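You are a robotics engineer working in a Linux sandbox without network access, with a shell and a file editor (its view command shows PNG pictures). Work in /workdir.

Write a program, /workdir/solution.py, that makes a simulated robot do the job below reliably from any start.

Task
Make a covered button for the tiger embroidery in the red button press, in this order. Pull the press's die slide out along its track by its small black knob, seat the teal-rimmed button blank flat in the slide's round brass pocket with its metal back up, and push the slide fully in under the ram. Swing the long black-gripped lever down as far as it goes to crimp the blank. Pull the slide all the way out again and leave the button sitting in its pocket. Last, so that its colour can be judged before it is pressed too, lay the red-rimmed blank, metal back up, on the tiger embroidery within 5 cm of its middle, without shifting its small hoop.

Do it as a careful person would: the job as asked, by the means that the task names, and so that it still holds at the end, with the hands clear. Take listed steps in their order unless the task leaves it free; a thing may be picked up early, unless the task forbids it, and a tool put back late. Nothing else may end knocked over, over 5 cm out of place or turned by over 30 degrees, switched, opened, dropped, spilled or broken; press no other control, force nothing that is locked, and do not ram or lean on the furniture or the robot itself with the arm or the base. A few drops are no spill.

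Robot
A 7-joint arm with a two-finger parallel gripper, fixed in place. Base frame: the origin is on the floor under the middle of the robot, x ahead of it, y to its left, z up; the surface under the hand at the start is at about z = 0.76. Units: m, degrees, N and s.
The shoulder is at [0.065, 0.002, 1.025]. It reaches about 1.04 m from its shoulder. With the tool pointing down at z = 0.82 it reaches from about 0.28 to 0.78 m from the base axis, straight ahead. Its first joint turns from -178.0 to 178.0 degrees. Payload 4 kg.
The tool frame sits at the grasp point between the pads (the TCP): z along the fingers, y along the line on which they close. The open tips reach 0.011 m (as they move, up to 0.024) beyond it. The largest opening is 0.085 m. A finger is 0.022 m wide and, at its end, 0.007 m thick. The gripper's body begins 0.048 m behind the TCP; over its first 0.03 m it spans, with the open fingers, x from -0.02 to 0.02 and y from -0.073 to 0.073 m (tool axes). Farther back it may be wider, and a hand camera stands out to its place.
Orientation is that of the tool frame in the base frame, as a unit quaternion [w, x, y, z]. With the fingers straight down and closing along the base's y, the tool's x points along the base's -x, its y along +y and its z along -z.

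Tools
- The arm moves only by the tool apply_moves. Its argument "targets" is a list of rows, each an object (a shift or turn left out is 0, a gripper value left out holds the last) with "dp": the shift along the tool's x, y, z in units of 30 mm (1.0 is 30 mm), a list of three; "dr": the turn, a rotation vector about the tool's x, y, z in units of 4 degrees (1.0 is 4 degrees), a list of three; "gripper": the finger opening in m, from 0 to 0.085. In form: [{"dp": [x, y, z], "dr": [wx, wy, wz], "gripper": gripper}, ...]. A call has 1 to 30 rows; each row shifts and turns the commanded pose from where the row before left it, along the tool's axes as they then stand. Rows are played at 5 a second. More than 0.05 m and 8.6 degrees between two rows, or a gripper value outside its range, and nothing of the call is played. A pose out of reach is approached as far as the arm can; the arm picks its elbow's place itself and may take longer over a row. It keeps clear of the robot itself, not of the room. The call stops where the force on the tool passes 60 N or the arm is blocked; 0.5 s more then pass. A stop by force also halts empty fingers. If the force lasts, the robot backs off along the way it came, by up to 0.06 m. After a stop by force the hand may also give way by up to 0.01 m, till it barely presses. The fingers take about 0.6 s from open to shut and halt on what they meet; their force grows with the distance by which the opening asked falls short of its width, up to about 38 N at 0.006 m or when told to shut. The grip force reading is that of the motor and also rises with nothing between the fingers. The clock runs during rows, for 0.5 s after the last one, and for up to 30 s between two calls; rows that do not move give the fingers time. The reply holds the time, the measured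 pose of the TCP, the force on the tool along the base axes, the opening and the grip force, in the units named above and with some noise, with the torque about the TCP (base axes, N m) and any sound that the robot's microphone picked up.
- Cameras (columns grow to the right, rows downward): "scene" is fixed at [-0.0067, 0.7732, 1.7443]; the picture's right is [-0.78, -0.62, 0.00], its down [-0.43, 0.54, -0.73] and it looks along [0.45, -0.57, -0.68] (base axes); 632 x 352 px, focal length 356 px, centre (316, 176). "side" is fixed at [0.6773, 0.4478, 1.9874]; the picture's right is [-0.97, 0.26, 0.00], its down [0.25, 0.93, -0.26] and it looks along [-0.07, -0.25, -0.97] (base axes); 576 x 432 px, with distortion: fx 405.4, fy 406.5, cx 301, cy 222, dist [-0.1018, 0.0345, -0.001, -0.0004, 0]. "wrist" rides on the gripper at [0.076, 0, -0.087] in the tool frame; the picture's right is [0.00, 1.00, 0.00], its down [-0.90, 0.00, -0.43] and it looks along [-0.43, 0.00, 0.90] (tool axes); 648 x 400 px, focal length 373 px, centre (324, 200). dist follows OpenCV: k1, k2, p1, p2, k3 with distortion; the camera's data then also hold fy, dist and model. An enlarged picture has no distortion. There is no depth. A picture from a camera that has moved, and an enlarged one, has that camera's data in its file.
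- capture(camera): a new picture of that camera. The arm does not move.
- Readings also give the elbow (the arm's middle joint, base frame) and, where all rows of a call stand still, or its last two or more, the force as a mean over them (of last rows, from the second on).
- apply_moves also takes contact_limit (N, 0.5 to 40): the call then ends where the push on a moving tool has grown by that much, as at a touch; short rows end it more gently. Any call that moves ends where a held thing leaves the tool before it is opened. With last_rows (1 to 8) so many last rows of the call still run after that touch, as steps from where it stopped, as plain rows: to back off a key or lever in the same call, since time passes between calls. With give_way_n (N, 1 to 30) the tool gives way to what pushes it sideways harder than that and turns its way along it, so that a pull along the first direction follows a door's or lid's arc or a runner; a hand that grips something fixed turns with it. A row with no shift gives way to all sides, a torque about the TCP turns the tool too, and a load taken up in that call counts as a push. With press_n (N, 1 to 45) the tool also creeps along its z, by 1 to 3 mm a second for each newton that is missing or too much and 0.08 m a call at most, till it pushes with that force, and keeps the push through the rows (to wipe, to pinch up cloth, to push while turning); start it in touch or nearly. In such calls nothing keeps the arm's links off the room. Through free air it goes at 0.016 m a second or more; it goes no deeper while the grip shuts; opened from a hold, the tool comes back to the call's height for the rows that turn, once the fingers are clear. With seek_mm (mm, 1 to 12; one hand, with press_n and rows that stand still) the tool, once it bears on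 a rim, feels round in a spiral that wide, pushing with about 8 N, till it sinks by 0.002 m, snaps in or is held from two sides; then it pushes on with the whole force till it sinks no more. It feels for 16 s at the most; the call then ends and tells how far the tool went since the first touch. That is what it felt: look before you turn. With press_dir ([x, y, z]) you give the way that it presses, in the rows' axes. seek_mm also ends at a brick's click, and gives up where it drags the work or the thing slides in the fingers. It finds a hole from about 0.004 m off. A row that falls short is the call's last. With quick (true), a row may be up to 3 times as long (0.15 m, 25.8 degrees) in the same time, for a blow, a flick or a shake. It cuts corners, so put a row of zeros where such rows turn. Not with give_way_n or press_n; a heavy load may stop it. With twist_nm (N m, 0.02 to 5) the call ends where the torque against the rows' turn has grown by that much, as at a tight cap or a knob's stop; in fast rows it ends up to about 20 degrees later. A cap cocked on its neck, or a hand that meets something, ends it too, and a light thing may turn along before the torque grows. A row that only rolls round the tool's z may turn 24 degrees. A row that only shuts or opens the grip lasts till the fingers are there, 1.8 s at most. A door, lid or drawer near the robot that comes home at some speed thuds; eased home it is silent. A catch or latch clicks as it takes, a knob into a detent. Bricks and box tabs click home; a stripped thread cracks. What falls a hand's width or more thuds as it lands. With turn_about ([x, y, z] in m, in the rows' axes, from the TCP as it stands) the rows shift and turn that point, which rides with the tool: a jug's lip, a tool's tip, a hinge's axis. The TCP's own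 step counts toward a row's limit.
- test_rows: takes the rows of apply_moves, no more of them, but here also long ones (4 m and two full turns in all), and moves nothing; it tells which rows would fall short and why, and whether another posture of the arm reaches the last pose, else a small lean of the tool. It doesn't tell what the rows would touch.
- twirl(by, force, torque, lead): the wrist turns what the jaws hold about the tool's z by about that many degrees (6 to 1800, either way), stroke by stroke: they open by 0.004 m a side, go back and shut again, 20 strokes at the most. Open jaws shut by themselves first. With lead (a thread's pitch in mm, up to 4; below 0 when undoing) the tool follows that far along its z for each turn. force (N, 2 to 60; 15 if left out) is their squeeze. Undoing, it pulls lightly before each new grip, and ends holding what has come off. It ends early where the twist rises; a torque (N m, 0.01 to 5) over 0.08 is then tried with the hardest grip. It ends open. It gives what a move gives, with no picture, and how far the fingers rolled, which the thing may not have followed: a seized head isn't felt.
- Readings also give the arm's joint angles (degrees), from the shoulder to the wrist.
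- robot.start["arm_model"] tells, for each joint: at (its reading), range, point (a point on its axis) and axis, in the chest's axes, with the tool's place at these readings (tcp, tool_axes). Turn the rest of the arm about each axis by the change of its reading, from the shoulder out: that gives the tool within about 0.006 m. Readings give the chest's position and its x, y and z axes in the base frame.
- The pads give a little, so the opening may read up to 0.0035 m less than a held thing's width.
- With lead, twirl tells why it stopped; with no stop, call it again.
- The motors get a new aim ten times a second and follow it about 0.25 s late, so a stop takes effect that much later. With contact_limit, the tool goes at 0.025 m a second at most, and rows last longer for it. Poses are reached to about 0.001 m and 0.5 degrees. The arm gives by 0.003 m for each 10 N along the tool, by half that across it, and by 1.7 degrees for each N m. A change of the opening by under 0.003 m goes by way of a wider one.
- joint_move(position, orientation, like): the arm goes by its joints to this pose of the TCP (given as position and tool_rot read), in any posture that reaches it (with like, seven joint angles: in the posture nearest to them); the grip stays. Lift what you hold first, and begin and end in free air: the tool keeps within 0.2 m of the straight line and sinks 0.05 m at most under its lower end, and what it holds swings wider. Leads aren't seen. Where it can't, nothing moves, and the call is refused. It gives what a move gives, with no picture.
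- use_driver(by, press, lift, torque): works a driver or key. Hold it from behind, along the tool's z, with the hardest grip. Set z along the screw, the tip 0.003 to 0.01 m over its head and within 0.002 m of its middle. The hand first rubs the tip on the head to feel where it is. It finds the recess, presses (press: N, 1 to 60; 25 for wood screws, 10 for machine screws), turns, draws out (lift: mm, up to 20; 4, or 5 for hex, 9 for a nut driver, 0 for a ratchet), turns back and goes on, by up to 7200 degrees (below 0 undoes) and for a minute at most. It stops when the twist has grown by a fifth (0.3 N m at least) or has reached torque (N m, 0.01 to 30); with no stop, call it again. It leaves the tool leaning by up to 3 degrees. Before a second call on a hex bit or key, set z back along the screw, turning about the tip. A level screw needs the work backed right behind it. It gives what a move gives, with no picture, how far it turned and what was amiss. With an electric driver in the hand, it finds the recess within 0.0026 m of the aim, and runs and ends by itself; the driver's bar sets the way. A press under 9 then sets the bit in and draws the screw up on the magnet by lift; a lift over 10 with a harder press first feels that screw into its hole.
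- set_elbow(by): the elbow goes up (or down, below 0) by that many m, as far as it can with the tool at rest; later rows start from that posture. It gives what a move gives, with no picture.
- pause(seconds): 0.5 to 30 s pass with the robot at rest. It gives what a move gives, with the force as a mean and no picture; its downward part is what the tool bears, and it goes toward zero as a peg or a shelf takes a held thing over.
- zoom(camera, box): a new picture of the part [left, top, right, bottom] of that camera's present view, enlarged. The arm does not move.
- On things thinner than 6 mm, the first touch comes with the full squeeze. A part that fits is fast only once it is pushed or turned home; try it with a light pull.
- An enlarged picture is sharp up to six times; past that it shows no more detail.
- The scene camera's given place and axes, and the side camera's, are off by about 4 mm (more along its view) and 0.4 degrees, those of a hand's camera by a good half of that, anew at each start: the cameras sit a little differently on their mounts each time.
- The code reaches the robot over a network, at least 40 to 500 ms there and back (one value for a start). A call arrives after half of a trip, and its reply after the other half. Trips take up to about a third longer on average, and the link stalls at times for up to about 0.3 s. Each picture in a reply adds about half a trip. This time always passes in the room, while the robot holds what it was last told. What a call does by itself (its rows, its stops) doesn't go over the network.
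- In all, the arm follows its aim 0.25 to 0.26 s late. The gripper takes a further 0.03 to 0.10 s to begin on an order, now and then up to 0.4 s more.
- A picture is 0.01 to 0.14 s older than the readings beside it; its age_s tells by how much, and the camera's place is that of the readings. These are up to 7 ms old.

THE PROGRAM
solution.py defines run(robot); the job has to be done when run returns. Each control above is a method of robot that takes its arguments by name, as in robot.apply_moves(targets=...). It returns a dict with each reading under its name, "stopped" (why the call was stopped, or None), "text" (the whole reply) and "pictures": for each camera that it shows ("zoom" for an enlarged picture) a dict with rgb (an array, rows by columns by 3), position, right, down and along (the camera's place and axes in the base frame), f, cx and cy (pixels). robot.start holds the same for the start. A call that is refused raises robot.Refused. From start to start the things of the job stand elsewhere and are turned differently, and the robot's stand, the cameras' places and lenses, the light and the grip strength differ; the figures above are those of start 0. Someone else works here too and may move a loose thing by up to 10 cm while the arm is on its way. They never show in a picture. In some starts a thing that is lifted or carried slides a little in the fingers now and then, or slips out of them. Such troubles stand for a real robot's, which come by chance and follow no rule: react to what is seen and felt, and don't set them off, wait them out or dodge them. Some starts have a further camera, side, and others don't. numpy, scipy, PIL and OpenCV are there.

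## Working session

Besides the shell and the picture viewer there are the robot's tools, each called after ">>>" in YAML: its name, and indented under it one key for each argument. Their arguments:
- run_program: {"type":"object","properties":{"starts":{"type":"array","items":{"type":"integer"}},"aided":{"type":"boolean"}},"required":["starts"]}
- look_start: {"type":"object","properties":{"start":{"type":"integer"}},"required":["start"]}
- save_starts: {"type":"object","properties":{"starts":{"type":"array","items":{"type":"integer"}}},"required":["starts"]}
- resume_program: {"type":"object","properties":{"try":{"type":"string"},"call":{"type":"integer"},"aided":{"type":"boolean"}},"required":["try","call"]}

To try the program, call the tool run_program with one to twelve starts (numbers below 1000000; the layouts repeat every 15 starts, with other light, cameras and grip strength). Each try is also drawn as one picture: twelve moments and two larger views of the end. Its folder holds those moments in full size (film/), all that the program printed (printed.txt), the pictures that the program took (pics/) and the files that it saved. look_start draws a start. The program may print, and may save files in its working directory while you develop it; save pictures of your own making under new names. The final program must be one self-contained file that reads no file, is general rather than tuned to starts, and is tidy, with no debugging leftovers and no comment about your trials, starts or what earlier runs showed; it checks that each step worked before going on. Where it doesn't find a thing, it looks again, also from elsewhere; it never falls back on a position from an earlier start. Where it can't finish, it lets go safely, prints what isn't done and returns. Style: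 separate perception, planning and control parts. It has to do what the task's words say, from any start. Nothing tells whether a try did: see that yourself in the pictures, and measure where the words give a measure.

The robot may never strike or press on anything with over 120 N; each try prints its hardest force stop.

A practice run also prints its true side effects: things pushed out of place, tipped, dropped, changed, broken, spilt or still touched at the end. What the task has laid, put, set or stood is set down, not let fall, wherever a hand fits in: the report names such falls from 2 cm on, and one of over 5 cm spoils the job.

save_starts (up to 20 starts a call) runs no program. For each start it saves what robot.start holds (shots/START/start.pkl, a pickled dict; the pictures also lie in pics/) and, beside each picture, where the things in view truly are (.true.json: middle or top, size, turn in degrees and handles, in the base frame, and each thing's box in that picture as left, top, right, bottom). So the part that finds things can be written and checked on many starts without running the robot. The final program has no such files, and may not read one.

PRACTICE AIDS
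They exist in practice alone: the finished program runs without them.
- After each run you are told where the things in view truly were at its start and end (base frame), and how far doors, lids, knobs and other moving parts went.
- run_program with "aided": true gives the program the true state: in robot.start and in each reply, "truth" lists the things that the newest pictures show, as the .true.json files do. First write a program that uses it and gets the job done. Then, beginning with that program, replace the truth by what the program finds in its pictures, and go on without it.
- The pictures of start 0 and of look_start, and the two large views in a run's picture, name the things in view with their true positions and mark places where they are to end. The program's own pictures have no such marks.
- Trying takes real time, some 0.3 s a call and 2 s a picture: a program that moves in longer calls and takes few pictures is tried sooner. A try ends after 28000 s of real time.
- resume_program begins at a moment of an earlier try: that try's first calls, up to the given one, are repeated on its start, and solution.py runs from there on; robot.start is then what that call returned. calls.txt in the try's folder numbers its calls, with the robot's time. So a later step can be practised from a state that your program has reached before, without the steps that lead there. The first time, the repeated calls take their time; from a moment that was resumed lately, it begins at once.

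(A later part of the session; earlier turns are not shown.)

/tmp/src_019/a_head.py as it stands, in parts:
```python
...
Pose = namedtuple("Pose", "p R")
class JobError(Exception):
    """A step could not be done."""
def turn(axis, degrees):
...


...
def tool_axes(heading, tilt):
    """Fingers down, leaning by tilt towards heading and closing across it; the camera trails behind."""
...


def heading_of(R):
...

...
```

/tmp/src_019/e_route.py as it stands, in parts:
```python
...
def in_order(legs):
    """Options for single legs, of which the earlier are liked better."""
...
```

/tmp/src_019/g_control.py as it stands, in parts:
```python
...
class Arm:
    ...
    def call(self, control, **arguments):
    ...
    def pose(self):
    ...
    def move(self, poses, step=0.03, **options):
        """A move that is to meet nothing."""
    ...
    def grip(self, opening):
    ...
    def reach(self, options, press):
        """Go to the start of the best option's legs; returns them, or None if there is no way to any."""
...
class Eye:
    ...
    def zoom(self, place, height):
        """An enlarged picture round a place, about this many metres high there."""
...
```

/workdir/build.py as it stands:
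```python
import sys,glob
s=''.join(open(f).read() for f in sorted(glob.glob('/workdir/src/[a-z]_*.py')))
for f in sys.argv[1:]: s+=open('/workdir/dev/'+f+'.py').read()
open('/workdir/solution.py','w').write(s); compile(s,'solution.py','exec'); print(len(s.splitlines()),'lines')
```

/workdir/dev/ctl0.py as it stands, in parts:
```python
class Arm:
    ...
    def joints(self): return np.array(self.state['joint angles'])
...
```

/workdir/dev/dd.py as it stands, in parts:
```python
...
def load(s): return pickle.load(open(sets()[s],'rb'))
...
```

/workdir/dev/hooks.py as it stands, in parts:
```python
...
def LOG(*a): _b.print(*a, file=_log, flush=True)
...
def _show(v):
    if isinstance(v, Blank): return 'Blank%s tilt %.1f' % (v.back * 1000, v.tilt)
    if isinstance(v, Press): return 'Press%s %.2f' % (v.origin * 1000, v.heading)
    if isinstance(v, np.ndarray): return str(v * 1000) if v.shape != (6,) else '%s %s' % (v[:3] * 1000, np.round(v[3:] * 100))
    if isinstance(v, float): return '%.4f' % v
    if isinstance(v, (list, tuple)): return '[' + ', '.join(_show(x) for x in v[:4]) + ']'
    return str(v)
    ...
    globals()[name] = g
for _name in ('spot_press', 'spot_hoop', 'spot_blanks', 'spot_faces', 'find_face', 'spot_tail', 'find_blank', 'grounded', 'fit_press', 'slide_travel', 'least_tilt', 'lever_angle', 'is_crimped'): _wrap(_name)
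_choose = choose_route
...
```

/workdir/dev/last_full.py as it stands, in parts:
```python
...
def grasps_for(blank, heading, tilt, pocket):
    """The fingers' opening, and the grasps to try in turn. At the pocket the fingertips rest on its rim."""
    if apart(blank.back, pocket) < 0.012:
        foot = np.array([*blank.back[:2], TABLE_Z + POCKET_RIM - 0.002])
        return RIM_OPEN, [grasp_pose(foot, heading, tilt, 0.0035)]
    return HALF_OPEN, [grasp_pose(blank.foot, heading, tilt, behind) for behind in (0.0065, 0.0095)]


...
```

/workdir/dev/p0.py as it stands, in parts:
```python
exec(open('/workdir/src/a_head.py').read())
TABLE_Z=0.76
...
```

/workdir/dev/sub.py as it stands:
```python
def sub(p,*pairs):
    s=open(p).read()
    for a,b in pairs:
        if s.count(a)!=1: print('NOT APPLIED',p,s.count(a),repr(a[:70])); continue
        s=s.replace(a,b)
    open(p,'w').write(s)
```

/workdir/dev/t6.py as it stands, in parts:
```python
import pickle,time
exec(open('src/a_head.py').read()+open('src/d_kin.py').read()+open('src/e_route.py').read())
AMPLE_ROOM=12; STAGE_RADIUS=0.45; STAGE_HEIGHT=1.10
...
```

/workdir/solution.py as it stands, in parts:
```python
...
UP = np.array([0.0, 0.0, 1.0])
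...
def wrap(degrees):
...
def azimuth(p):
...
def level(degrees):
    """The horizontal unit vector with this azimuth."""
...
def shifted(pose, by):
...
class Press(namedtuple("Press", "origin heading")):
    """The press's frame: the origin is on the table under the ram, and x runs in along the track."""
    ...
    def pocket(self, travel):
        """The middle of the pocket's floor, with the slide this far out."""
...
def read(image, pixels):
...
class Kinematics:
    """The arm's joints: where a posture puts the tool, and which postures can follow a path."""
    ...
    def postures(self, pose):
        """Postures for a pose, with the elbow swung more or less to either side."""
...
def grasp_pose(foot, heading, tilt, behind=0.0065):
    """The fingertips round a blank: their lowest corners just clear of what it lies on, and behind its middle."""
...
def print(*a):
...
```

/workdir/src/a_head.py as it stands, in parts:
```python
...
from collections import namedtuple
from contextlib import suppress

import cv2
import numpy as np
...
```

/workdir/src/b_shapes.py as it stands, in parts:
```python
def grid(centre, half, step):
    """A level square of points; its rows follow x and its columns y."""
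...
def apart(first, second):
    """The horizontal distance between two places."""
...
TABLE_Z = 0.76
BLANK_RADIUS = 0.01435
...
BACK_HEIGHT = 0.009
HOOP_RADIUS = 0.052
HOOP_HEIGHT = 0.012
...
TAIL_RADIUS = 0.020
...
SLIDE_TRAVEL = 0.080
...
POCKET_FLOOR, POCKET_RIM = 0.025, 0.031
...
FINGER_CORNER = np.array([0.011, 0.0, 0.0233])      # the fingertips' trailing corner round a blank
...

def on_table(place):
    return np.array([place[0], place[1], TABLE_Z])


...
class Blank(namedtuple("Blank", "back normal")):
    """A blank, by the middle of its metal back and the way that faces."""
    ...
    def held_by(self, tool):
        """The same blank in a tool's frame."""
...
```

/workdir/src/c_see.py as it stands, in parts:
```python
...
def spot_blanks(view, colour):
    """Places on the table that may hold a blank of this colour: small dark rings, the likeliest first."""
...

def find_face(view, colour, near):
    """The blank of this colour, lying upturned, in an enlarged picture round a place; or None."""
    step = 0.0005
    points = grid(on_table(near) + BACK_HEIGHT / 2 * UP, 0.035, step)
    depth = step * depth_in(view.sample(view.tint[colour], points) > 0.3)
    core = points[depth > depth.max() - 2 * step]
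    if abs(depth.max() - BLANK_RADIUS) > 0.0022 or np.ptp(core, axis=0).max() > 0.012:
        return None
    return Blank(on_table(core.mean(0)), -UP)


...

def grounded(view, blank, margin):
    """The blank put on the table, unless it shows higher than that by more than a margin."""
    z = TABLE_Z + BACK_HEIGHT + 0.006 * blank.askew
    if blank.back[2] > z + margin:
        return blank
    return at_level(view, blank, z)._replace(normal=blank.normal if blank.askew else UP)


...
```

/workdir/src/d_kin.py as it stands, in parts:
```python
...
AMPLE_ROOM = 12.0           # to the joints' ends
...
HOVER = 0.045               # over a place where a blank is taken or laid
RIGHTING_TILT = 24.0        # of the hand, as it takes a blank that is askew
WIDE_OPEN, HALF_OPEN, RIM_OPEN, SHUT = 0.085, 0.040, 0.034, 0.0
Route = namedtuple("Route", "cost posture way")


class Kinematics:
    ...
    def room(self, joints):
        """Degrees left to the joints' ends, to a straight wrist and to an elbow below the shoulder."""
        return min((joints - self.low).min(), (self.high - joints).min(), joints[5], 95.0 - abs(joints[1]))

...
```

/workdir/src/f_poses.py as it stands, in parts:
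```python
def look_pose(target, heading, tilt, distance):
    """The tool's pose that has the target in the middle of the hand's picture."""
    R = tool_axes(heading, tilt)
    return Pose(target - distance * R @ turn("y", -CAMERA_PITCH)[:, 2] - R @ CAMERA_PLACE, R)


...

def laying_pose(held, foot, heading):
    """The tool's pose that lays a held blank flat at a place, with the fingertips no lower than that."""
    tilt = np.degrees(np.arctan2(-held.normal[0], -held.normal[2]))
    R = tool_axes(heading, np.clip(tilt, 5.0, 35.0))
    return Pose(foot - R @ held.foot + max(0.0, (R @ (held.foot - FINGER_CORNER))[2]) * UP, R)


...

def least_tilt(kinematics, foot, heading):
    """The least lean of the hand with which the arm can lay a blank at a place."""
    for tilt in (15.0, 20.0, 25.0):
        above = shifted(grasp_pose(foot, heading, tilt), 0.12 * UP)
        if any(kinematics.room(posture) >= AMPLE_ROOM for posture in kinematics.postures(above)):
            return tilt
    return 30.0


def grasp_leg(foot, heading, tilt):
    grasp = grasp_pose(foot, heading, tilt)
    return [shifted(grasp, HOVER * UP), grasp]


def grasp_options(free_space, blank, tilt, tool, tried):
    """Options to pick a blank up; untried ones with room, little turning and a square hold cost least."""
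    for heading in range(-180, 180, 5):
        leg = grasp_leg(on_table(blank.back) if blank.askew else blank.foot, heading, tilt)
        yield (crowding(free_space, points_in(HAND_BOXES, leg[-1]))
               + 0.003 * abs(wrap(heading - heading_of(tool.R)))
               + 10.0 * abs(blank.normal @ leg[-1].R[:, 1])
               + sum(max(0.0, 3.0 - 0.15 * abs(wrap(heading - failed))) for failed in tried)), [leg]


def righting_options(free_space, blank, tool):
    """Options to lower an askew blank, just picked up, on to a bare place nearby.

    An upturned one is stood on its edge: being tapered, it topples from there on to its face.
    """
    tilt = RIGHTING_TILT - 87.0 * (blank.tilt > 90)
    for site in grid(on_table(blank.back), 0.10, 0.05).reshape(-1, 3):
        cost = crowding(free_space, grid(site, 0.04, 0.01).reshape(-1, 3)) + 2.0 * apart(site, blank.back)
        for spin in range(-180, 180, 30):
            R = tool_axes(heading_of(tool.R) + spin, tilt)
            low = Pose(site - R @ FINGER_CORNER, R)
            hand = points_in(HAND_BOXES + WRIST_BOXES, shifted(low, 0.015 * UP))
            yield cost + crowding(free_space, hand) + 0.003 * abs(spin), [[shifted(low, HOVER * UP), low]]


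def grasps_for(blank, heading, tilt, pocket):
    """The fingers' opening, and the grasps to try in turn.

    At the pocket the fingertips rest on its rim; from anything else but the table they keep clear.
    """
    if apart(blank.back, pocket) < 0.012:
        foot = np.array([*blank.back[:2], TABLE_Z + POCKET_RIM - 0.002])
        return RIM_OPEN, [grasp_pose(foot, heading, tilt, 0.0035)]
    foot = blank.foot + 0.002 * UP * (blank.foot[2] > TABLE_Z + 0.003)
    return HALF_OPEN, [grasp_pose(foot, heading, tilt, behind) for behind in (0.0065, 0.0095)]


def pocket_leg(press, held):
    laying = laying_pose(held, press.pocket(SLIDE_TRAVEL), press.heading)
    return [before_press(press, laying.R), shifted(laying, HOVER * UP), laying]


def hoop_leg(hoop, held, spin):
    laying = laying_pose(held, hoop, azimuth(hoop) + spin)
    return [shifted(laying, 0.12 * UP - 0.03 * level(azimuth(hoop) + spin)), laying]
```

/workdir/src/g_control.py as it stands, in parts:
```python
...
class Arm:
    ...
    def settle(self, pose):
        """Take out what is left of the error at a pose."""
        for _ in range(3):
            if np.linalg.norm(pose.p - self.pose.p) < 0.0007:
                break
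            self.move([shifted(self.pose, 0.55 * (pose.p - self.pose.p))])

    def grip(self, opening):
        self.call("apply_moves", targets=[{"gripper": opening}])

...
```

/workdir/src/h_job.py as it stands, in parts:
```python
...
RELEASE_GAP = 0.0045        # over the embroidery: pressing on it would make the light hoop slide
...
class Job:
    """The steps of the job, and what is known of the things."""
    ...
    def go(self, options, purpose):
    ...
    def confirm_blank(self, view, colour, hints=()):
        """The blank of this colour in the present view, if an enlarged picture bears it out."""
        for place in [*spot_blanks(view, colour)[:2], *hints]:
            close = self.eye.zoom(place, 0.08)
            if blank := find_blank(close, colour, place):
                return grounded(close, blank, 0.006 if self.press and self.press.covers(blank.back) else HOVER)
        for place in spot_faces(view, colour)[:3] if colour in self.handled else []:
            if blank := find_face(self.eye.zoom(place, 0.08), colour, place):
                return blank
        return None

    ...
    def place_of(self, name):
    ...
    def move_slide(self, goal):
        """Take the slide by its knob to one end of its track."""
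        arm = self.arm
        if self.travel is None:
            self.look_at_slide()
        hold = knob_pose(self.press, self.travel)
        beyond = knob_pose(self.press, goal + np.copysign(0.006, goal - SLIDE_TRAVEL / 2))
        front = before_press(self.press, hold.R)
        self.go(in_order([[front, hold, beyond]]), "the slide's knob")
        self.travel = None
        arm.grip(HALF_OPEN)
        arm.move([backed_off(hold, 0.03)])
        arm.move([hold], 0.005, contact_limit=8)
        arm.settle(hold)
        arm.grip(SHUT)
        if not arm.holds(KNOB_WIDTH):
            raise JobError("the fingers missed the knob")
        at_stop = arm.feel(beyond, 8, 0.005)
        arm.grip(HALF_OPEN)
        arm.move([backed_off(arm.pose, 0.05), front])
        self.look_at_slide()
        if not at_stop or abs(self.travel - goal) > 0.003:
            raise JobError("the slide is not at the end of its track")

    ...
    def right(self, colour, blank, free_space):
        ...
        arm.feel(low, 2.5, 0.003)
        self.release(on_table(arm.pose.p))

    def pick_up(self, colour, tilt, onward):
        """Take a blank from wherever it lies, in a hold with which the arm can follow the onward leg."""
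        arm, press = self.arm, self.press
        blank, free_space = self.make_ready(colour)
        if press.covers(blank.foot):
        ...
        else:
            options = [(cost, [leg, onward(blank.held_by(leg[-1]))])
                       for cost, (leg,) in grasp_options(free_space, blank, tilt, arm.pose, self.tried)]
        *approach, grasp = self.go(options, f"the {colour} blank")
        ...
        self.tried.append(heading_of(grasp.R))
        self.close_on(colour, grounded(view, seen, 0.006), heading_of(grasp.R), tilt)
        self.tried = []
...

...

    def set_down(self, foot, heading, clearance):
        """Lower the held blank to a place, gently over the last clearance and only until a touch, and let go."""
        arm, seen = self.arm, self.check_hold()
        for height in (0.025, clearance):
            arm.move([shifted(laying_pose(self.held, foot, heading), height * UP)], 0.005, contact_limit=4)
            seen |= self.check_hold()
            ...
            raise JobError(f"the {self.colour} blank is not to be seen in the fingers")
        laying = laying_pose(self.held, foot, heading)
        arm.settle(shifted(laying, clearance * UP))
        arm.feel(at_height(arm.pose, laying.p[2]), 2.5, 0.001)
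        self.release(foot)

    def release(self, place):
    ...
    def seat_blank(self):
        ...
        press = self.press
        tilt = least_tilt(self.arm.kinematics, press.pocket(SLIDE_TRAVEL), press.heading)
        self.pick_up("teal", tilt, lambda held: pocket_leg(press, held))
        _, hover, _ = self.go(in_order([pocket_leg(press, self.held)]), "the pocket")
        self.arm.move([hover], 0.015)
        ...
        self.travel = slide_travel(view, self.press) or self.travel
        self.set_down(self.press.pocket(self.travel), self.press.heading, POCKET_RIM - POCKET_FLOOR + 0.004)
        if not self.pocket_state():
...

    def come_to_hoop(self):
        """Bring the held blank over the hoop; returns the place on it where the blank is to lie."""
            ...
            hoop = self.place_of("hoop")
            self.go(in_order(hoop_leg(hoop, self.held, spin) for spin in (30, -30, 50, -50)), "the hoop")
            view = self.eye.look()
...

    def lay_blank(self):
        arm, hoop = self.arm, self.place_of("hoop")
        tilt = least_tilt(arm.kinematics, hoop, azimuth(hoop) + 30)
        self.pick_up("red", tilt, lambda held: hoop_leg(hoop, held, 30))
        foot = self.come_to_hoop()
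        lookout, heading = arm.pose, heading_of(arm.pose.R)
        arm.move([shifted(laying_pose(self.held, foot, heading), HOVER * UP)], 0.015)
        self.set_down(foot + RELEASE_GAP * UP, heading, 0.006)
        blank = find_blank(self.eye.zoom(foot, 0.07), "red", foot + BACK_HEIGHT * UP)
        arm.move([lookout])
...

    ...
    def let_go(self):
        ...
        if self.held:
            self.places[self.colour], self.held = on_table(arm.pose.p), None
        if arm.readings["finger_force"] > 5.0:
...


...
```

```bash
cd /workdir && cut -c1-250 runs/029_start47/log.txt | head -120
```

```text
       route ('cost 1.14', array([66.9, 15.1,  0.1, 78.8, -0. , 86.1, -6.9]), 'option', [0], 'heading -120') 0.1s q [  46.    69.    11.5    2.4  -16.3  100.2 -151.4]
  1 275.7 apply_m {'n': 18} [ 320.5  316.  1102.3] F [0.2, 1.2, -0.1] o 0.0849 0.0 
  2 283.6 joint_m {} [ 225.   389.4 1100. ] F [0.8, -0.4, -0.1] o 0.0849 0.1 
  3 286.2 apply_m {'n': 10} [ 224.8  388.9 1319.9] F [-0.5, -0.3, -0.6] o 0.0849 0.1 
  4 286.2 capture {} [ 224.8  388.9 1319.9] F [-0.5, -0.3, -0.6] o 0.0849 0.1 
      truth but [438, -40, 762] t180; but [545, 560, 779]; tig [563, 591, 767];
       route ('cost 0.00', None, 'option', [0], 'heading -160') 0.0s q [ 65.5  -4.3  -5.5  69.4   6.1  81.7 -10.4]
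  5 289.0 apply_m {'n': 10} [ 422.2  154.4 1319.3] F [0.0, 0.0, -0.3] o 0.0849 0.2 
  6 289.0 capture {} [ 422.2  154.4 1319.3] F [0.0, 0.0, -0.3] o 0.0849 0.2 
      truth but [438, -40, 762] t180; but [545, 560, 779]; tig [563, 591, 767];
       least_tilt 15.0000
  7 290.0 apply_m {'n': 1, 'g': 0.085} [ 421.9  154.8 1319.3] F [0.5, 0.1, 0.2] o 0.0849 0.0 
       route ('cost 0.00', None, 'option', [0], 'heading -132') 0.0s q [ 49.6  -9.2  17.5  73.    9.5  82.9 -10.1]
  8 294.2 apply_m {'n': 18} [356.2 389.5 997.6] F [0.5, -0.3, -0.7] o 0.0849 0.1 
  9 294.2 capture {} [356.2 389.5 997.6] F [0.5, -0.3, -0.7] o 0.0849 0.1 
      truth but [438, -40, 762] t180; but [545, 560, 779]; tig [563, 591, 767];
       spot_blanks red []
 10 294.2 zoom {'box': [252, 155, 391, 240]} [356.2 389.5 997.6] F [0.5, -0.3, -0.7] o 0.0849 0.1 
      truth but [438, -40, 762] t180; but [545, 560, 779]; tig [563, 591, 767];
       find_blank red None
       spot_faces red []
       route ('cost 0.00', None, 'option', [0], 'heading -132') 0.0s q [ 60.3  11.8   7.1 108.6   1.9  34.6  -7.3]
 11 297.6 apply_m {'n': 10} [ 354.5  391.4 1169.9] F [0.1, 0.5, -0.7] o 0.0849 0.0 
 12 297.6 capture {} [ 354.5  391.4 1169.9] F [0.1, 0.5, -0.7] o 0.0849 0.0 
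      truth but [438, -40, 762] t180; but [545, 560, 779]; tig [563, 591, 767];
       spot_blanks red [[546. 563. 769.]]
 13 297.6 zoom {'box': [289, 4, 397, 71]} [ 354.5  391.4 1169.9] F [0.1, 0.5, -0.7] o 0.0849 0.0 
      truth but [438, -40, 762] t180; but [545, 560, 779]; tig [563, 591, 767];
       find_blank red Blank[542.5 558.7 780.9] tilt 0.6
       grounded Blank[546.6 562.1 769. ] tilt 0.0
       route ('cost 0.00', None, 'option', [0], 'heading -134') 0.0s q [59.7  5.7  5.7 83.3  2.4 65.6 -6.9]
 14 301.3 apply_m {'n': 10} [525.9 537.6 996.9] F [-0.8, 0.5, -1.1] o 0.0849 0.1 
 15 301.3 capture {} [525.9 537.6 996.9] F [-0.8, 0.5, -1.1] o 0.0849 0.1 
      truth but [438, -40, 762] t180; but [545, 560, 779]; tig [563, 591, 767];
       spot_blanks red [[542.7 559.9 769. ], [577.2 613.9 769. ]]
 16 301.3 zoom {'box': [248, 159, 390, 247]} [525.9 537.6 996.9] F [-0.8, 0.5, -1.1] o 0.0849 0.1 
      truth but [438, -40, 762] t180; but [545, 560, 779]; tig [563, 591, 767];
       find_blank red Blank[543.3 559.6 780.1] tilt 7.5
       grounded Blank[543.2 559.5 769. ] tilt 0.0
 17 303.4 apply_m {'n': 1, 'g': 0.04} [525.8 537.6 997.2] F [0.6, -0.4, -0.4] o 0.0406 0.1 
       costs -180:9.4 -170:9.8 -160:9.0 -150:10.5 -140:9.8 -130:9.9 -119:10.5 -109:11.4 -100:12.3 -89:12.5 -80:12.4 -70:12.2 -59:11.3 -50:12.3 -40:11.3 -30:12.0 -20:11.2 -10:8.9 0:9.1 10:8.7 20:9.3 30:9.2 40:9.7 50:10.0 59:10.6 70:10.8 80:11.3 90:11.
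       route ('cost 1.34', array([ 103.5,   38. ,   99. ,   82.8,  -38.3,  101.1, -145.9]), 'option', [45], 'heading 45') 11.1s q [53.2 40.3  7.4 62.5 -4.7 52.2 -0.5]
 18 317.3 apply_m {'n': 10} [ 313.1  322.  1102.1] F [0.1, -0.2, 0.0] o 0.0406 0.0 
 19 324.9 joint_m {} [ 313.3  323.1 1100. ] F [0.4, -0.4, -0.2] o 0.0406 0.1 
 20 329.7 apply_m {'n': 20} [540.8 559.1 832. ] F [0.6, -0.2, -0.9] o 0.0406 0.0 
 21 329.7 zoom {'box': [207, 111, 432, 250]} [540.8 559.1 832. ] F [0.6, -0.2, -0.9] o 0.0406 0.0 
      truth but [438, -40, 762] t180; but [545, 560, 779]; tig [563, 591, 767];
       find_blank red Blank[546.4 559.8 778.2] tilt 1.6
       grounded Blank[546.4 559.8 778.2] tilt 1.6
 22 330.7 apply_m {'n': 1, 'g': 0.04} [541.  558.8 832.1] F [0.1, 1.4, 0.1] o 0.0406 0.0 
 23 332.4 apply_m {'contact_limit': 4, 'n': 5} [545.4 559.6 810.7] F [0.1, -0.1, -0.2] o 0.0406 0.0 
 24 333.2 apply_m {'n': 1} [546.7 559.3 812.3] F [-0.5, 0.2, 0.1] o 0.0406 0.2 
 25 334.0 apply_m {'n': 1} [544.7 558.7 811. ] F [0.8, 0.2, -0.4] o 0.0406 0.0 
 26 335.6 apply_m {'contact_limit': 3, 'n': 5} [544.9 557.1 797.2] F [0.0, 0.3, 0.6] o 0.0406 0.1 
 27 336.4 apply_m {'n': 1} [545.5 558.1 797.6] F [1.3, -0.1, -0.2] o 0.0406 0.0 
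 28 337.2 apply_m {'n': 1} [544.9 559.9 797.2] F [-0.7, -0.5, -0.2] o 0.0406 0.0 
 29 338.2 apply_m {'n': 1} [575.2 561.1 842.2] F [1.4, 0.1, 0.6] o 0.0348 16.5 stopped in row 1: the force on the tool passed its limit at 270 N (the readings are from after the stop); the commanded pose is no
>> Setback the arm was stopped (stopped in row 1: the force on the tool passed its limit at 270 N (the readings are from after the stop); the commanded pose is now the measured one)
 30 340.1 apply_m {'n': 1, 'g': 0.0448} [574.2 558.2 828.9] F [0.1, -0.3, 1.0] o 0.0462 0.6 
 31 342.4 apply_m {'n': 8} [560.7 548.3 934.6] F [-0.5, -0.1, 0.4] o 0.0452 0.2 
       least_tilt 15.0000
 32 343.6 apply_m {'n': 1, 'g': 0.085} [560.5 548.5 934.5] F [-1.0, -0.3, -0.3] o 0.0852 0.1 
       route ('cost 0.00', None, 'option', [5], 'heading 86') 0.4s q [  70.8   64.4   74.8   49.5  -66.1   77.3 -156.2]
 33 346.6 apply_m {'n': 10} [533.3 429.3 960.7] F [-0.7, -0.1, 0.8] o 0.0852 0.1 
 34 346.6 capture {} [533.3 429.3 960.7] F [-0.7, -0.1, 0.8] o 0.0852 0.1 
      truth but [438, -40, 762] t180; but [529, 582, 779] t4; tig [562, 591, 767];
       spot_blanks red [[529.3 591.1 769. ], [752.8 867.1 769. ]]
 35 346.6 zoom {'box': [273, 188, 406, 271]} [533.3 429.3 960.7] F [-0.7, -0.1, 0.8] o 0.0852 0.1 
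      truth but [438, -40, 762] t180; but [529, 582, 779] t4; tig [562, 591, 767];
       find_blank red Blank[529.5 579.5 782.2] tilt 4.6
       grounded Blank[529.6 592.9 769. ] tilt 0.0
 36 348.5 apply_m {'n': 1, 'g': 0.04} [534.1 429.1 960. ] F [0.2, -0.6, 0.0] o 0.0404 0.1 
       costs -180:9.4 -170:10.4 -160:11.3 -150:10.7 -140:10.9 -130:10.6 -119:10.4 -109:10.3 -100:9.0 -89:10.1 -80:8.4 -70:8.3 -59:8.0 -50:8.7 -40:7.8 -30:8.5 -20:8.1 -10:8.3 0:9.3 10:11.1 20:10.5 30:9.8 40:12.2 50:12.5 59:11.4 70:10.6 80:11.0 90:10.5
       route ('cost 0.00', None, 'option', [55], 'heading 95') 4.1s q [  63.9   53.5   67.4   64.3  -62.7   86.  -100.8]
 37 355.9 apply_m {'n': 12} [530.3 589.8 833.8] F [-0.4, 0.6, 1.3] o 0.0404 0.0 
 38 355.9 zoom {'box': [213, 110, 435, 248]} [530.3 589.8 833.8] F [-0.4, 0.6, 1.3] o 0.0404 0.0 
      truth but [438, -40, 762] t180; but [529, 582, 779] t4; tig [562, 591, 767];
       find_blank red Blank[530.2 580.3 780.8] tilt 3.4
       grounded Blank[530.2 580.3 780.8] tilt 3.4
 39 356.9 apply_m {'n': 1, 'g': 0.04} [530.4 589.7 831.6] F [-1.2, -0.8, -0.9] o 0.0404 0.0 
 40 358.6 apply_m {'contact_limit': 4, 'n': 5} [530.2 580.2 813.6] F [-0.6, -0.4, -0.1] o 0.0404 0.0 
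 41 359.4 apply_m {'n': 1} [531.  578.8 813.8] F [0.3, -0.2, -0.6] o 0.0404 0.1 
 42 361.0 apply_m {'contact_limit': 3, 'n': 5} [529.8 579.8 800.3] F [0.3, -0.1, -0.6] o 0.0404 0.0 
 43 361.8 apply_m {'n': 1} [531.  579.3 800.5] F [0.2, 0.6, -0.7] o 0.0404 0.1 
 44 362.6 apply_m {'n': 1} [530.9 579.3 800.2] F [0.4, -0.3, 0.0] o 0.0404 0.1 
 45 363.6 apply_m {'n': 1, 'g': 0.0} [530.9 579.4 800.8] F [-0.4, -0.3, 0.8] o 0.0281 40.9 
 46 363.6 zoom {'box': [229, 196, 419, 313]} [530.9 579.4 800.8] F [-0.4, -0.3, 0.8] o 0.0281 40.9 
      truth but [438, -40, 762] t180; but [531, 581, 779] t4; tig [562, 591, 767];
       find_blank red Blank[531.4 580.4 781.2] tilt 6.3
 47 365.3 apply_m {'n': 4} [529.4 591.4 830.4] F [0.0, -0.7, -0.5] o 0.0281 40.8 
       route ('cost 0.00', None, 'option', [0], 'heading 76') 0.0s q [  60.1   72.9   59.5   34.1  -69.    81.7 -115.3]
 48 368.4 apply_m {'n': 12} [555.5 558.  920.2] F [0.5, -0.4, 0.1] o 0.0281 40.3 
 49 368.4 capture {} [555.5 558.  920.2] F [0.5, -0.4, 0.1] o 0.0281 40.3 
      truth but [438, -40, 762] t180; but [556, 559, 899] t3; tig [562, 591, 767];
       spot_hoop [566.  590.3 772. ]
       spot_tail [573.5 608.9 772. ]
 50 370.6 apply_m {'n': 7} [564.5 589.  871.4] F [0.2, 0.0, -1.0] o 0.0281 40.5 
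 51 370.6 zoom {'box': [214, 190, 427, 321]} [564.5 589.  871.4] F [0.2, 0.0, -1.0] o 0.0281 40.5 
      truth but [438, -40, 762] t180; but [565, 590, 850] t3; tig [562, 591, 767];
       find_blank red Blank[565.5 590.7 850.4] tilt 3.8
       held [ 3.7 -0.6 19.7] [-19.9   2.8 -98. ] -> [ 3.2 -0.6 19.8] [-19.9   2.8 -98. ]
 52 372.3 apply_m {'contact_limit': 4, 'n': 10} [565.5 593.6 859.5] F [0.0, -0.3, 0.0] o 0.0281 41.0 
 53 372.3 zoom {'box': [215, 191, 427, 322]} [565.5 593.6 859.5] F [0.0, -0.3, 0.0] o 0.0281 41.0 
      truth but [438, -40, 762] t180; but [566, 594, 838] t3; tig [562, 591, 767];
       find_blank red Blank[566.3 595.4 838.7] tilt 4.0
       held [ 3.2 -0.6 19.8] [-19.9   2.8 -98. ] -> [ 3.1 -0.3 19.9] [-19.9   2.8 -98. ]
 54 374.6 apply_m {'contact_limit': 4, 'n': 11} [568.  599.1 838.1] F [0.1, -0.2, -0.9] o 0.0281 40.8 
 55 374.6 zoom {'box': [215, 191, 427, 322]} [568.  599.1 838.1] F [0.1, -0.2, -0.9] o 0.0281 40.8 
      truth but [438, -40, 762] t180; but [569, 600, 817] t4; tig [562, 591, 767];
       find_blank red Blank[569.4 600.8 816.9] tilt 4.5
       held [ 3.1 -0.3 19.9] [-19.9   2.8 -98. ] -> [ 3.5 -0.7 19.8] [-19.9   2.8 -98. ]
 56 376.1 apply_m {'n': 1} [569.  602.8 823.8] F [0.2, -0.8, 0.1] o 0.0281 40.9 
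 57 376.9 apply_m {'n': 1} [569.2 602.9 824.4] F [0.4, -0.2, -0.6] o 0.0281 41.2 
 58 377.9 apply_m {'n': 1} [570.6 606.5 816.2] F [0.5, 0.1, -0.7] o 0.0281 41.0 
 59 380.9 apply_m {'contact_limit': 2.5, 'n': 11} [571.6 605.6 806.4] F [0.9, 0.5, -0.2] o 0.0281 41.2 
 60 381.9 apply_m {'n': 1, 'g': 0.04} [571.4 605.6 807.5] F [0.5, 0.2, -0.1] o 0.04 0.1 
 61 383.3 apply_m {'n': 5} [569.9 603.9 833.9] F [0.5, -0.1, -0.3] o 0.04 0.0 
 62 383.3 zoom {'box': [190, 113, 448, 272]} [569.9 603.9 833.9] F [0.5, -0.1, -0.3] o 0.04 0.0 
      truth but [438, -40, 762] t180; but [572, 607, 779]; tig [562, 591, 767];
       find_blank red Blank[572.8 607.7 779.2] tilt 1.9
```

```bash
cd /workdir && ls shots | tr '\n' ' '; cat > dev/t25.py <<'E'
import sys,glob,pickle,re; sys.path.insert(0,'/workdir')
from solution import *
kin=Kinematics(pickle.load(open('shots/0/start.pkl','rb')))
done=set()
for run in sorted(glob.glob('runs/01[0479]_start*'),key=lambda r:int(r.split('start')[1])%15):
    n=int(run.split('start')[1])%15
    try: L=open(run+'/log.txt').read()
    except: continue
    m=re.findall(r'fit_press \[Press\[(.*?)\] (\S+),',L); h=re.findall(r'spot_hoop \[(.*?)\]',L)
    if n in done or not m or not h: continue
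    done.add(n)
    press=Press(np.array(m[-1][0].split(),float)/1000,float(m[-1][1])); hoop=np.array(h[-1].split(),float)/1000
    def q4(foot,heading,tilt,up):
        ps=[p[3] for p in kin.postures(shifted(grasp_pose(foot,heading,tilt),up*UP))]
        return '%3.0f'%max(ps) if ps else ' - '
    pk=press.pocket(0.08); far=hoop+0.02*level(azimuth(hoop))
    print(n,'pocket r %.2f off %4.0f'%(np.hypot(*pk[:2]),wrap(press.heading-azimuth(pk))),*[q4(pk,press.heading,t,0.045) for t in (5,10,15,20,25)],'| hoop r %.2f'%np.hypot(*hoop[:2]),*[q4(far,azimuth(hoop)+30,t,0.045) for t in (5,10,15,20,25)], re.findall(r'least_tilt (\d+)',L)[:2])
E
python3 build.py; python3 dev/t25.py
```

```text
0 1 10 11 12 13 14 15 16 17 18 19 2 3 4 5 6 7 8 9 1374 lines
0 pocket r 0.78 off   -1  32  47  57  67  75 | hoop r 0.83  -   -   -   26  40 ['15', '20']
1 pocket r 0.75 off   14  44  55  64  72  79 | hoop r 0.83  -   -   -   30  43 ['15']
2 pocket r 0.78 off   -1  33  47  58  67  75 | hoop r 0.81  -   -   13  34  46 ['15', '15']
3 pocket r 0.80 off   13  -    7  34  47  57 | hoop r 0.69  62  69  76  82  88 ['15', '15']
4 pocket r 0.74 off   11  49  59  68  76  83 | hoop r 0.70  54  63  70  77  83 ['15']
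5 pocket r 0.78 off   -1  32  46  57  67  75 | hoop r 0.77  -   29  43  53  61 ['15', '15']
6 pocket r 0.79 off    6  29  44  56  65  73 | hoop r 0.76  25  40  51  60  68 ['15', '15']
7 pocket r 0.79 off   10  -   24  41  53  62 | hoop r 0.70  58  66  73  79  85 ['15', '15']
8 pocket r 0.74 off   11  49  59  68  76  83 | hoop r 0.73  43  53  62  70  76 ['15', '15']
9 pocket r 0.78 off   -0  33  47  58  67  75 | hoop r 0.86  -   -   -   -   18 ['15', '25']
10 pocket r 0.74 off   11  49  59  68  76  83 | hoop r 0.66  66  73  80  86  92 ['15', '15']
11 pocket r 0.75 off   15  44  55  64  72  79 | hoop r 0.82  -   -   -   32  44 ['15', '15']
12 pocket r 0.74 off   11  49  59  68  76  83 | hoop r 0.70  52  61  69  76  82 ['15', '15']
13 pocket r 0.78 off   -1  33  47  58  67  75 | hoop r 0.80  -   -   22  38  49 ['15', '15']
14 pocket r 0.79 off   10  -   25  41  53  62 | hoop r 0.78   4  32  45  54  62 ['15', '15']
```

```bash
cd /workdir && PYTHONPATH=dev python3 - <<'E'
from sub import sub
sub('src/b_shapes.py',
('''def on_table(place):
    return np.array([place[0], place[1], TABLE_Z])
''','''def floor_under(place, hoop=None):
    """The point below a place on the table, or on the embroidery if the hoop is there."""
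    in_hoop = hoop is not None and apart(place, hoop) < HOOP_RADIUS
    return np.array([place[0], place[1], TABLE_Z + HOOP_HEIGHT * in_hoop])
'''))
sub('src/c_see.py',
('''def find_face(view, colour, near):
    """The blank of this colour, lying upturned, in an enlarged picture round a place; or None."""''',
'''def find_face(view, colour, floor):
    """The blank of this colour, lying upturned, in an enlarged picture round a point of the floor; or None."""'''),
("grid(on_table(near) + BACK_HEIGHT / 2 * UP","grid(floor + BACK_HEIGHT / 2 * UP"),
("Blank(on_table(core.mean(0)), -UP)","Blank(core.mean(0) - BACK_HEIGHT / 2 * UP, -UP)"),
('''def grounded(view, blank, margin):
    """The blank put on the table, unless it shows higher than that by more than a margin."""
    z = TABLE_Z + BACK_HEIGHT + 0.006 * blank.askew''','''def grounded(view, blank, hoop, margin):
    """The blank put on the table or the embroidery, unless it shows higher than that by more than a margin."""
    z = floor_under(blank.back, hoop)[2] + BACK_HEIGHT + 0.006 * blank.askew'''))
sub('src/d_kin.py',
('''        """Degrees left to the joints' ends, to a straight wrist and to an elbow below the shoulder."""
        return min((joints - self.low).min(), (self.high - joints).min(), joints[5], 95.0 - abs(joints[1]))''',
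'''        """Degrees left to the joints' ends, to a straight elbow or wrist and to an elbow below the shoulder."""
        return min((joints - self.low).min(), (self.high - joints).min(),
                   0.8 * (joints[3] - 10.0), joints[5], 95.0 - abs(joints[1]))'''),
('''Route = namedtuple("Route", "cost posture way")
''','''Route = namedtuple("Route", "cost posture way")
Berth = namedtuple("Berth", "foot heading tilt")    # where a blank is to be laid, and the hand's least lean there
'''))
sub('src/f_poses.py',
('''    R = tool_axes(heading, tilt)
    return Pose(foot + 0.0008 * UP - behind * level(heading) - R @ FINGER_CORNER, R)''',
'''    R = tool_axes(heading, tilt)
    clearance = 0.0008 if foot[2] < TABLE_Z + 0.003 else 0.0035     # cloth and threads must not be pinched
    return Pose(foot + clearance * UP - behind * level(heading) - R @ FINGER_CORNER, R)'''),
('''def laying_pose(held, foot, heading):
    """The tool's pose that lays a held blank flat at a place, with the fingertips no lower than that."""
    tilt = np.degrees(np.arctan2(-held.normal[0], -held.normal[2]))
    R = tool_axes(heading, np.clip(tilt, 5.0, 35.0))
    return Pose(foot - R @ held.foot + max(0.0, (R @ (held.foot - FINGER_CORNER))[2]) * UP, R)
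''','''def berth_at(kinematics, foot, heading):
    """The berth at a place, with the least lean at which the arm reaches it with room to spare."""
    for tilt in range(5, 40, 5):
        hover = shifted(grasp_pose(foot, heading, tilt), HOVER * UP)
        if any(kinematics.room(posture) >= AMPLE_ROOM for posture in kinematics.postures(hover)):
            break
    return Berth(foot, heading, tilt)


def laying_pose(held, berth):
    """The tool's pose that lays a held blank at a berth, as flat as may be and with nothing lower than that."""
    tilt = np.degrees(np.arctan2(-held.normal[0], -held.normal[2]))
    R = tool_axes(berth.heading, np.clip(tilt, berth.tilt, 35.0))
    overhang = max((R @ (held.foot - FINGER_CORNER))[2], BLANK_RADIUS * np.hypot(*(R @ held.normal)[:2]))
    return Pose(berth.foot - R @ held.foot + overhang * UP, R)
'''),
('''def least_tilt(kinematics, foot, heading):
    """The least lean of the hand with which the arm can lay a blank at a place."""
    for tilt in (15.0, 20.0, 25.0):
        above = shifted(grasp_pose(foot, heading, tilt), 0.12 * UP)
        if any(kinematics.room(posture) >= AMPLE_ROOM for posture in kinematics.postures(above)):
            return tilt
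    return 30.0


''',''),
("def grasp_options(free_space, blank, tilt, tool, tried):","def grasp_options(free_space, foot, normal, tilt, tool, tried):"),
("grasp_leg(on_table(blank.back) if blank.askew else blank.foot, heading, tilt)","grasp_leg(foot, heading, tilt)"),
("abs(blank.normal @ leg[-1].R[:, 1])","abs(normal @ leg[-1].R[:, 1])"),
("grid(on_table(blank.back), 0.10","grid(floor_under(blank.back), 0.10"),
('''grasps to try in turn.

    At the pocket the fingertips rest on its rim; from anything else but the table they keep clear.
    """''','''grasps to try in turn. At the pocket the fingertips rest on its rim."""'''),
("TABLE_Z + POCKET_RIM - 0.002]","TABLE_Z + POCKET_RIM - 0.0047]"),
('''    foot = blank.foot + 0.002 * UP * (blank.foot[2] > TABLE_Z + 0.003)
    return HALF_OPEN, [grasp_pose(foot, heading''','''    return HALF_OPEN, [grasp_pose(blank.foot, heading'''),
('''def pocket_leg(press, held):
    laying = laying_pose(held, press.pocket(SLIDE_TRAVEL), press.heading)
''','''def pocket_leg(press, held, berth):
    laying = laying_pose(held, berth)
'''),
('''def hoop_leg(hoop, held, spin):
    laying = laying_pose(held, hoop, azimuth(hoop) + spin)
    return [shifted(laying, 0.12 * UP - 0.03 * level(azimuth(hoop) + spin)), laying]''',
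'''def hoop_berths(kinematics, hoop):
    """Berths for several headings, each as far out as the tiger's tail may turn out to be."""
    return [berth_at(kinematics, hoop + TAIL_RADIUS * level(heading), heading)
            for heading in azimuth(hoop) + np.array([30, -30, 50, -50])]


def hoop_leg(held, berth):
    """From a pose that shows the whole hoop down to a berth in it."""
    laying = laying_pose(held, berth)
    return [shifted(laying, 0.12 * UP - 0.05 * level(berth.heading)), laying]'''))
sub('src/g_control.py',
('''            self.move([shifted(self.pose, 0.55 * (pose.p - self.pose.p))])
''','''            self.move([shifted(self.pose, 0.55 * (pose.p - self.pose.p))])
        if np.linalg.norm(pose.p - self.pose.p) > 0.004:
            raise JobError("the arm fell short of a pose")
'''))
sub('src/h_job.py',
('''        for place in [*spot_blanks(view, colour)[:2], *hints]:''','''        hoop = self.places.get("hoop")
        for place in [*spot_blanks(view, colour)[:2], *hints]:'''),
("grounded(close, blank, 0.006 if","grounded(close, blank, hoop, 0.006 if"),
("find_face(self.eye.zoom(place, 0.08), colour, place)","find_face(self.eye.zoom(place, 0.08), colour, floor_under(place, hoop))"),
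('''        arm = self.arm
        hover, grasp = self.go(grasp_options(free_space, blank, RIGHTING_TILT, arm.pose, self.tried),
                               f"the {colour} blank")
''','''        arm, foot = self.arm, floor_under(blank.back, self.places.get("hoop"))
        options = grasp_options(free_space, foot, blank.normal, RIGHTING_TILT, arm.pose, self.tried)
        hover, grasp = self.go(options, f"the {colour} blank")
'''),
("self.release(on_table(arm.pose.p))","self.release(floor_under(arm.pose.p))"),
('''    def pick_up(self, colour, tilt, onward):
        """Take a blank from wherever it lies, in a hold with which the arm can follow the onward leg."""
        arm, press = self.arm, self.press
''','''    def pick_up(self, colour, berth, onward):
        """Take a blank from wherever it lies, in a hold with which the arm can follow the onward leg to a berth."""
        arm, press, tilt = self.arm, self.press, np.clip(berth.tilt, 15, 25)
'''),
('''            options = [(cost, [leg, onward(blank.held_by(leg[-1]))])
                       for cost, (leg,) in grasp_options(free_space, blank, tilt, arm.pose, self.tried)]''',
'''            options = [(cost, [leg, onward(blank.held_by(leg[-1]), berth)])
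                       for cost, (leg,) in grasp_options(free_space, blank.foot, UP, tilt, arm.pose, self.tried)]'''),
("grounded(view, seen, 0.006)",'grounded(view, seen, self.places.get("hoop"), 0.006)'),
('''    def set_down(self, foot, heading, clearance):
        """Lower the held blank to a place,''','''    def set_down(self, berth, clearance):
        """Lower the held blank to a berth,'''),
("shifted(laying_pose(self.held, foot, heading), height * UP)","shifted(laying_pose(self.held, berth), height * UP)"),
("laying = laying_pose(self.held, foot, heading)","laying = laying_pose(self.held, berth)"),
("self.release(foot)","self.release(berth.foot)"),
('''        tilt = least_tilt(self.arm.kinematics, press.pocket(SLIDE_TRAVEL), press.heading)
        self.pick_up("teal", tilt, lambda held: pocket_leg(press, held))
        _, hover, _ = self.go(in_order([pocket_leg(press, self.held)]), "the pocket")''',
'''        berth = berth_at(self.arm.kinematics, press.pocket(SLIDE_TRAVEL), press.heading)
        self.pick_up("teal", berth, partial(pocket_leg, press))
        _, hover, _ = self.go(in_order([pocket_leg(press, self.held, berth)]), "the pocket")'''),
("self.set_down(self.press.pocket(self.travel), self.press.heading, POCKET","self.set_down(berth._replace(foot=self.press.pocket(self.travel)), POCKET"),
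('''            self.go(in_order(hoop_leg(hoop, self.held, spin) for spin in (30, -30, 50, -50)), "the hoop")''',
'''            berths = hoop_berths(self.arm.kinematics, hoop)
            self.go(in_order(hoop_leg(self.held, berth) for berth in berths), "the hoop")'''),
('''        arm, hoop = self.arm, self.place_of("hoop")
        tilt = least_tilt(arm.kinematics, hoop, azimuth(hoop) + 30)
        self.pick_up("red", tilt, lambda held: hoop_leg(hoop, held, 30))
        foot = self.come_to_hoop()
        lookout, heading = arm.pose, heading_of(arm.pose.R)
        arm.move([shifted(laying_pose(self.held, foot, heading), HOVER * UP)], 0.015)
        self.set_down(foot + RELEASE_GAP * UP, heading, 0.006)
''','''        arm = self.arm
        self.pick_up("red", hoop_berths(arm.kinematics, self.place_of("hoop"))[0], hoop_leg)
        foot, lookout = self.come_to_hoop(), arm.pose
        berth = berth_at(arm.kinematics, foot + RELEASE_GAP * UP, heading_of(lookout.R))
        arm.move([shifted(laying_pose(self.held, berth), HOVER * UP)], 0.015)
        self.set_down(berth, 0.006)
'''),
("on_table(arm.pose.p), None","floor_under(arm.pose.p), None"))
sub('src/a_head.py',("from contextlib import suppress\n","from contextlib import suppress\nfrom functools import partial\n"))
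sub('dev/hooks.py',("'least_tilt'","'berth_at'"),("    if isinstance(v, Press)","    if isinstance(v, Berth): return 'Berth%s %.0f %d' % (v.foot * 1000, v.heading, v.tilt)\n    if isinstance(v, Press)"))
E
cat > dev/drops.py <<'E'

# ---- forced drops, to exercise the recoveries ----
_pick = Job.pick_up
_left = {'teal': 2, 'red': 2}
def _pick_and_drop(self, colour, berth, onward):
    _pick(self, colour, berth, onward)
    if _left[colour]:
        _left[colour] -= 1
        arm = self.arm; h = heading_of(arm.pose.R)
        base = np.r_[self.source.p[:2] if _left[colour] == 0 else arm.pose.p[:2], TABLE_Z]
        legs = arm.reach([(0.003 * abs(s), [[Pose(base + 0.10 * UP, tool_axes(h + s, -65))]]) for s in range(-180, 180, 30)], self.press)
        arm.grip(0.04); arm.call('pause', seconds=1)
        LOG('   FORCED DROP')
        raise JobError('forced drop')
Job.pick_up = _pick_and_drop
E
grep -n "on_table" src/*; python3 build.py hooks drops
```

```text
1451 lines
```

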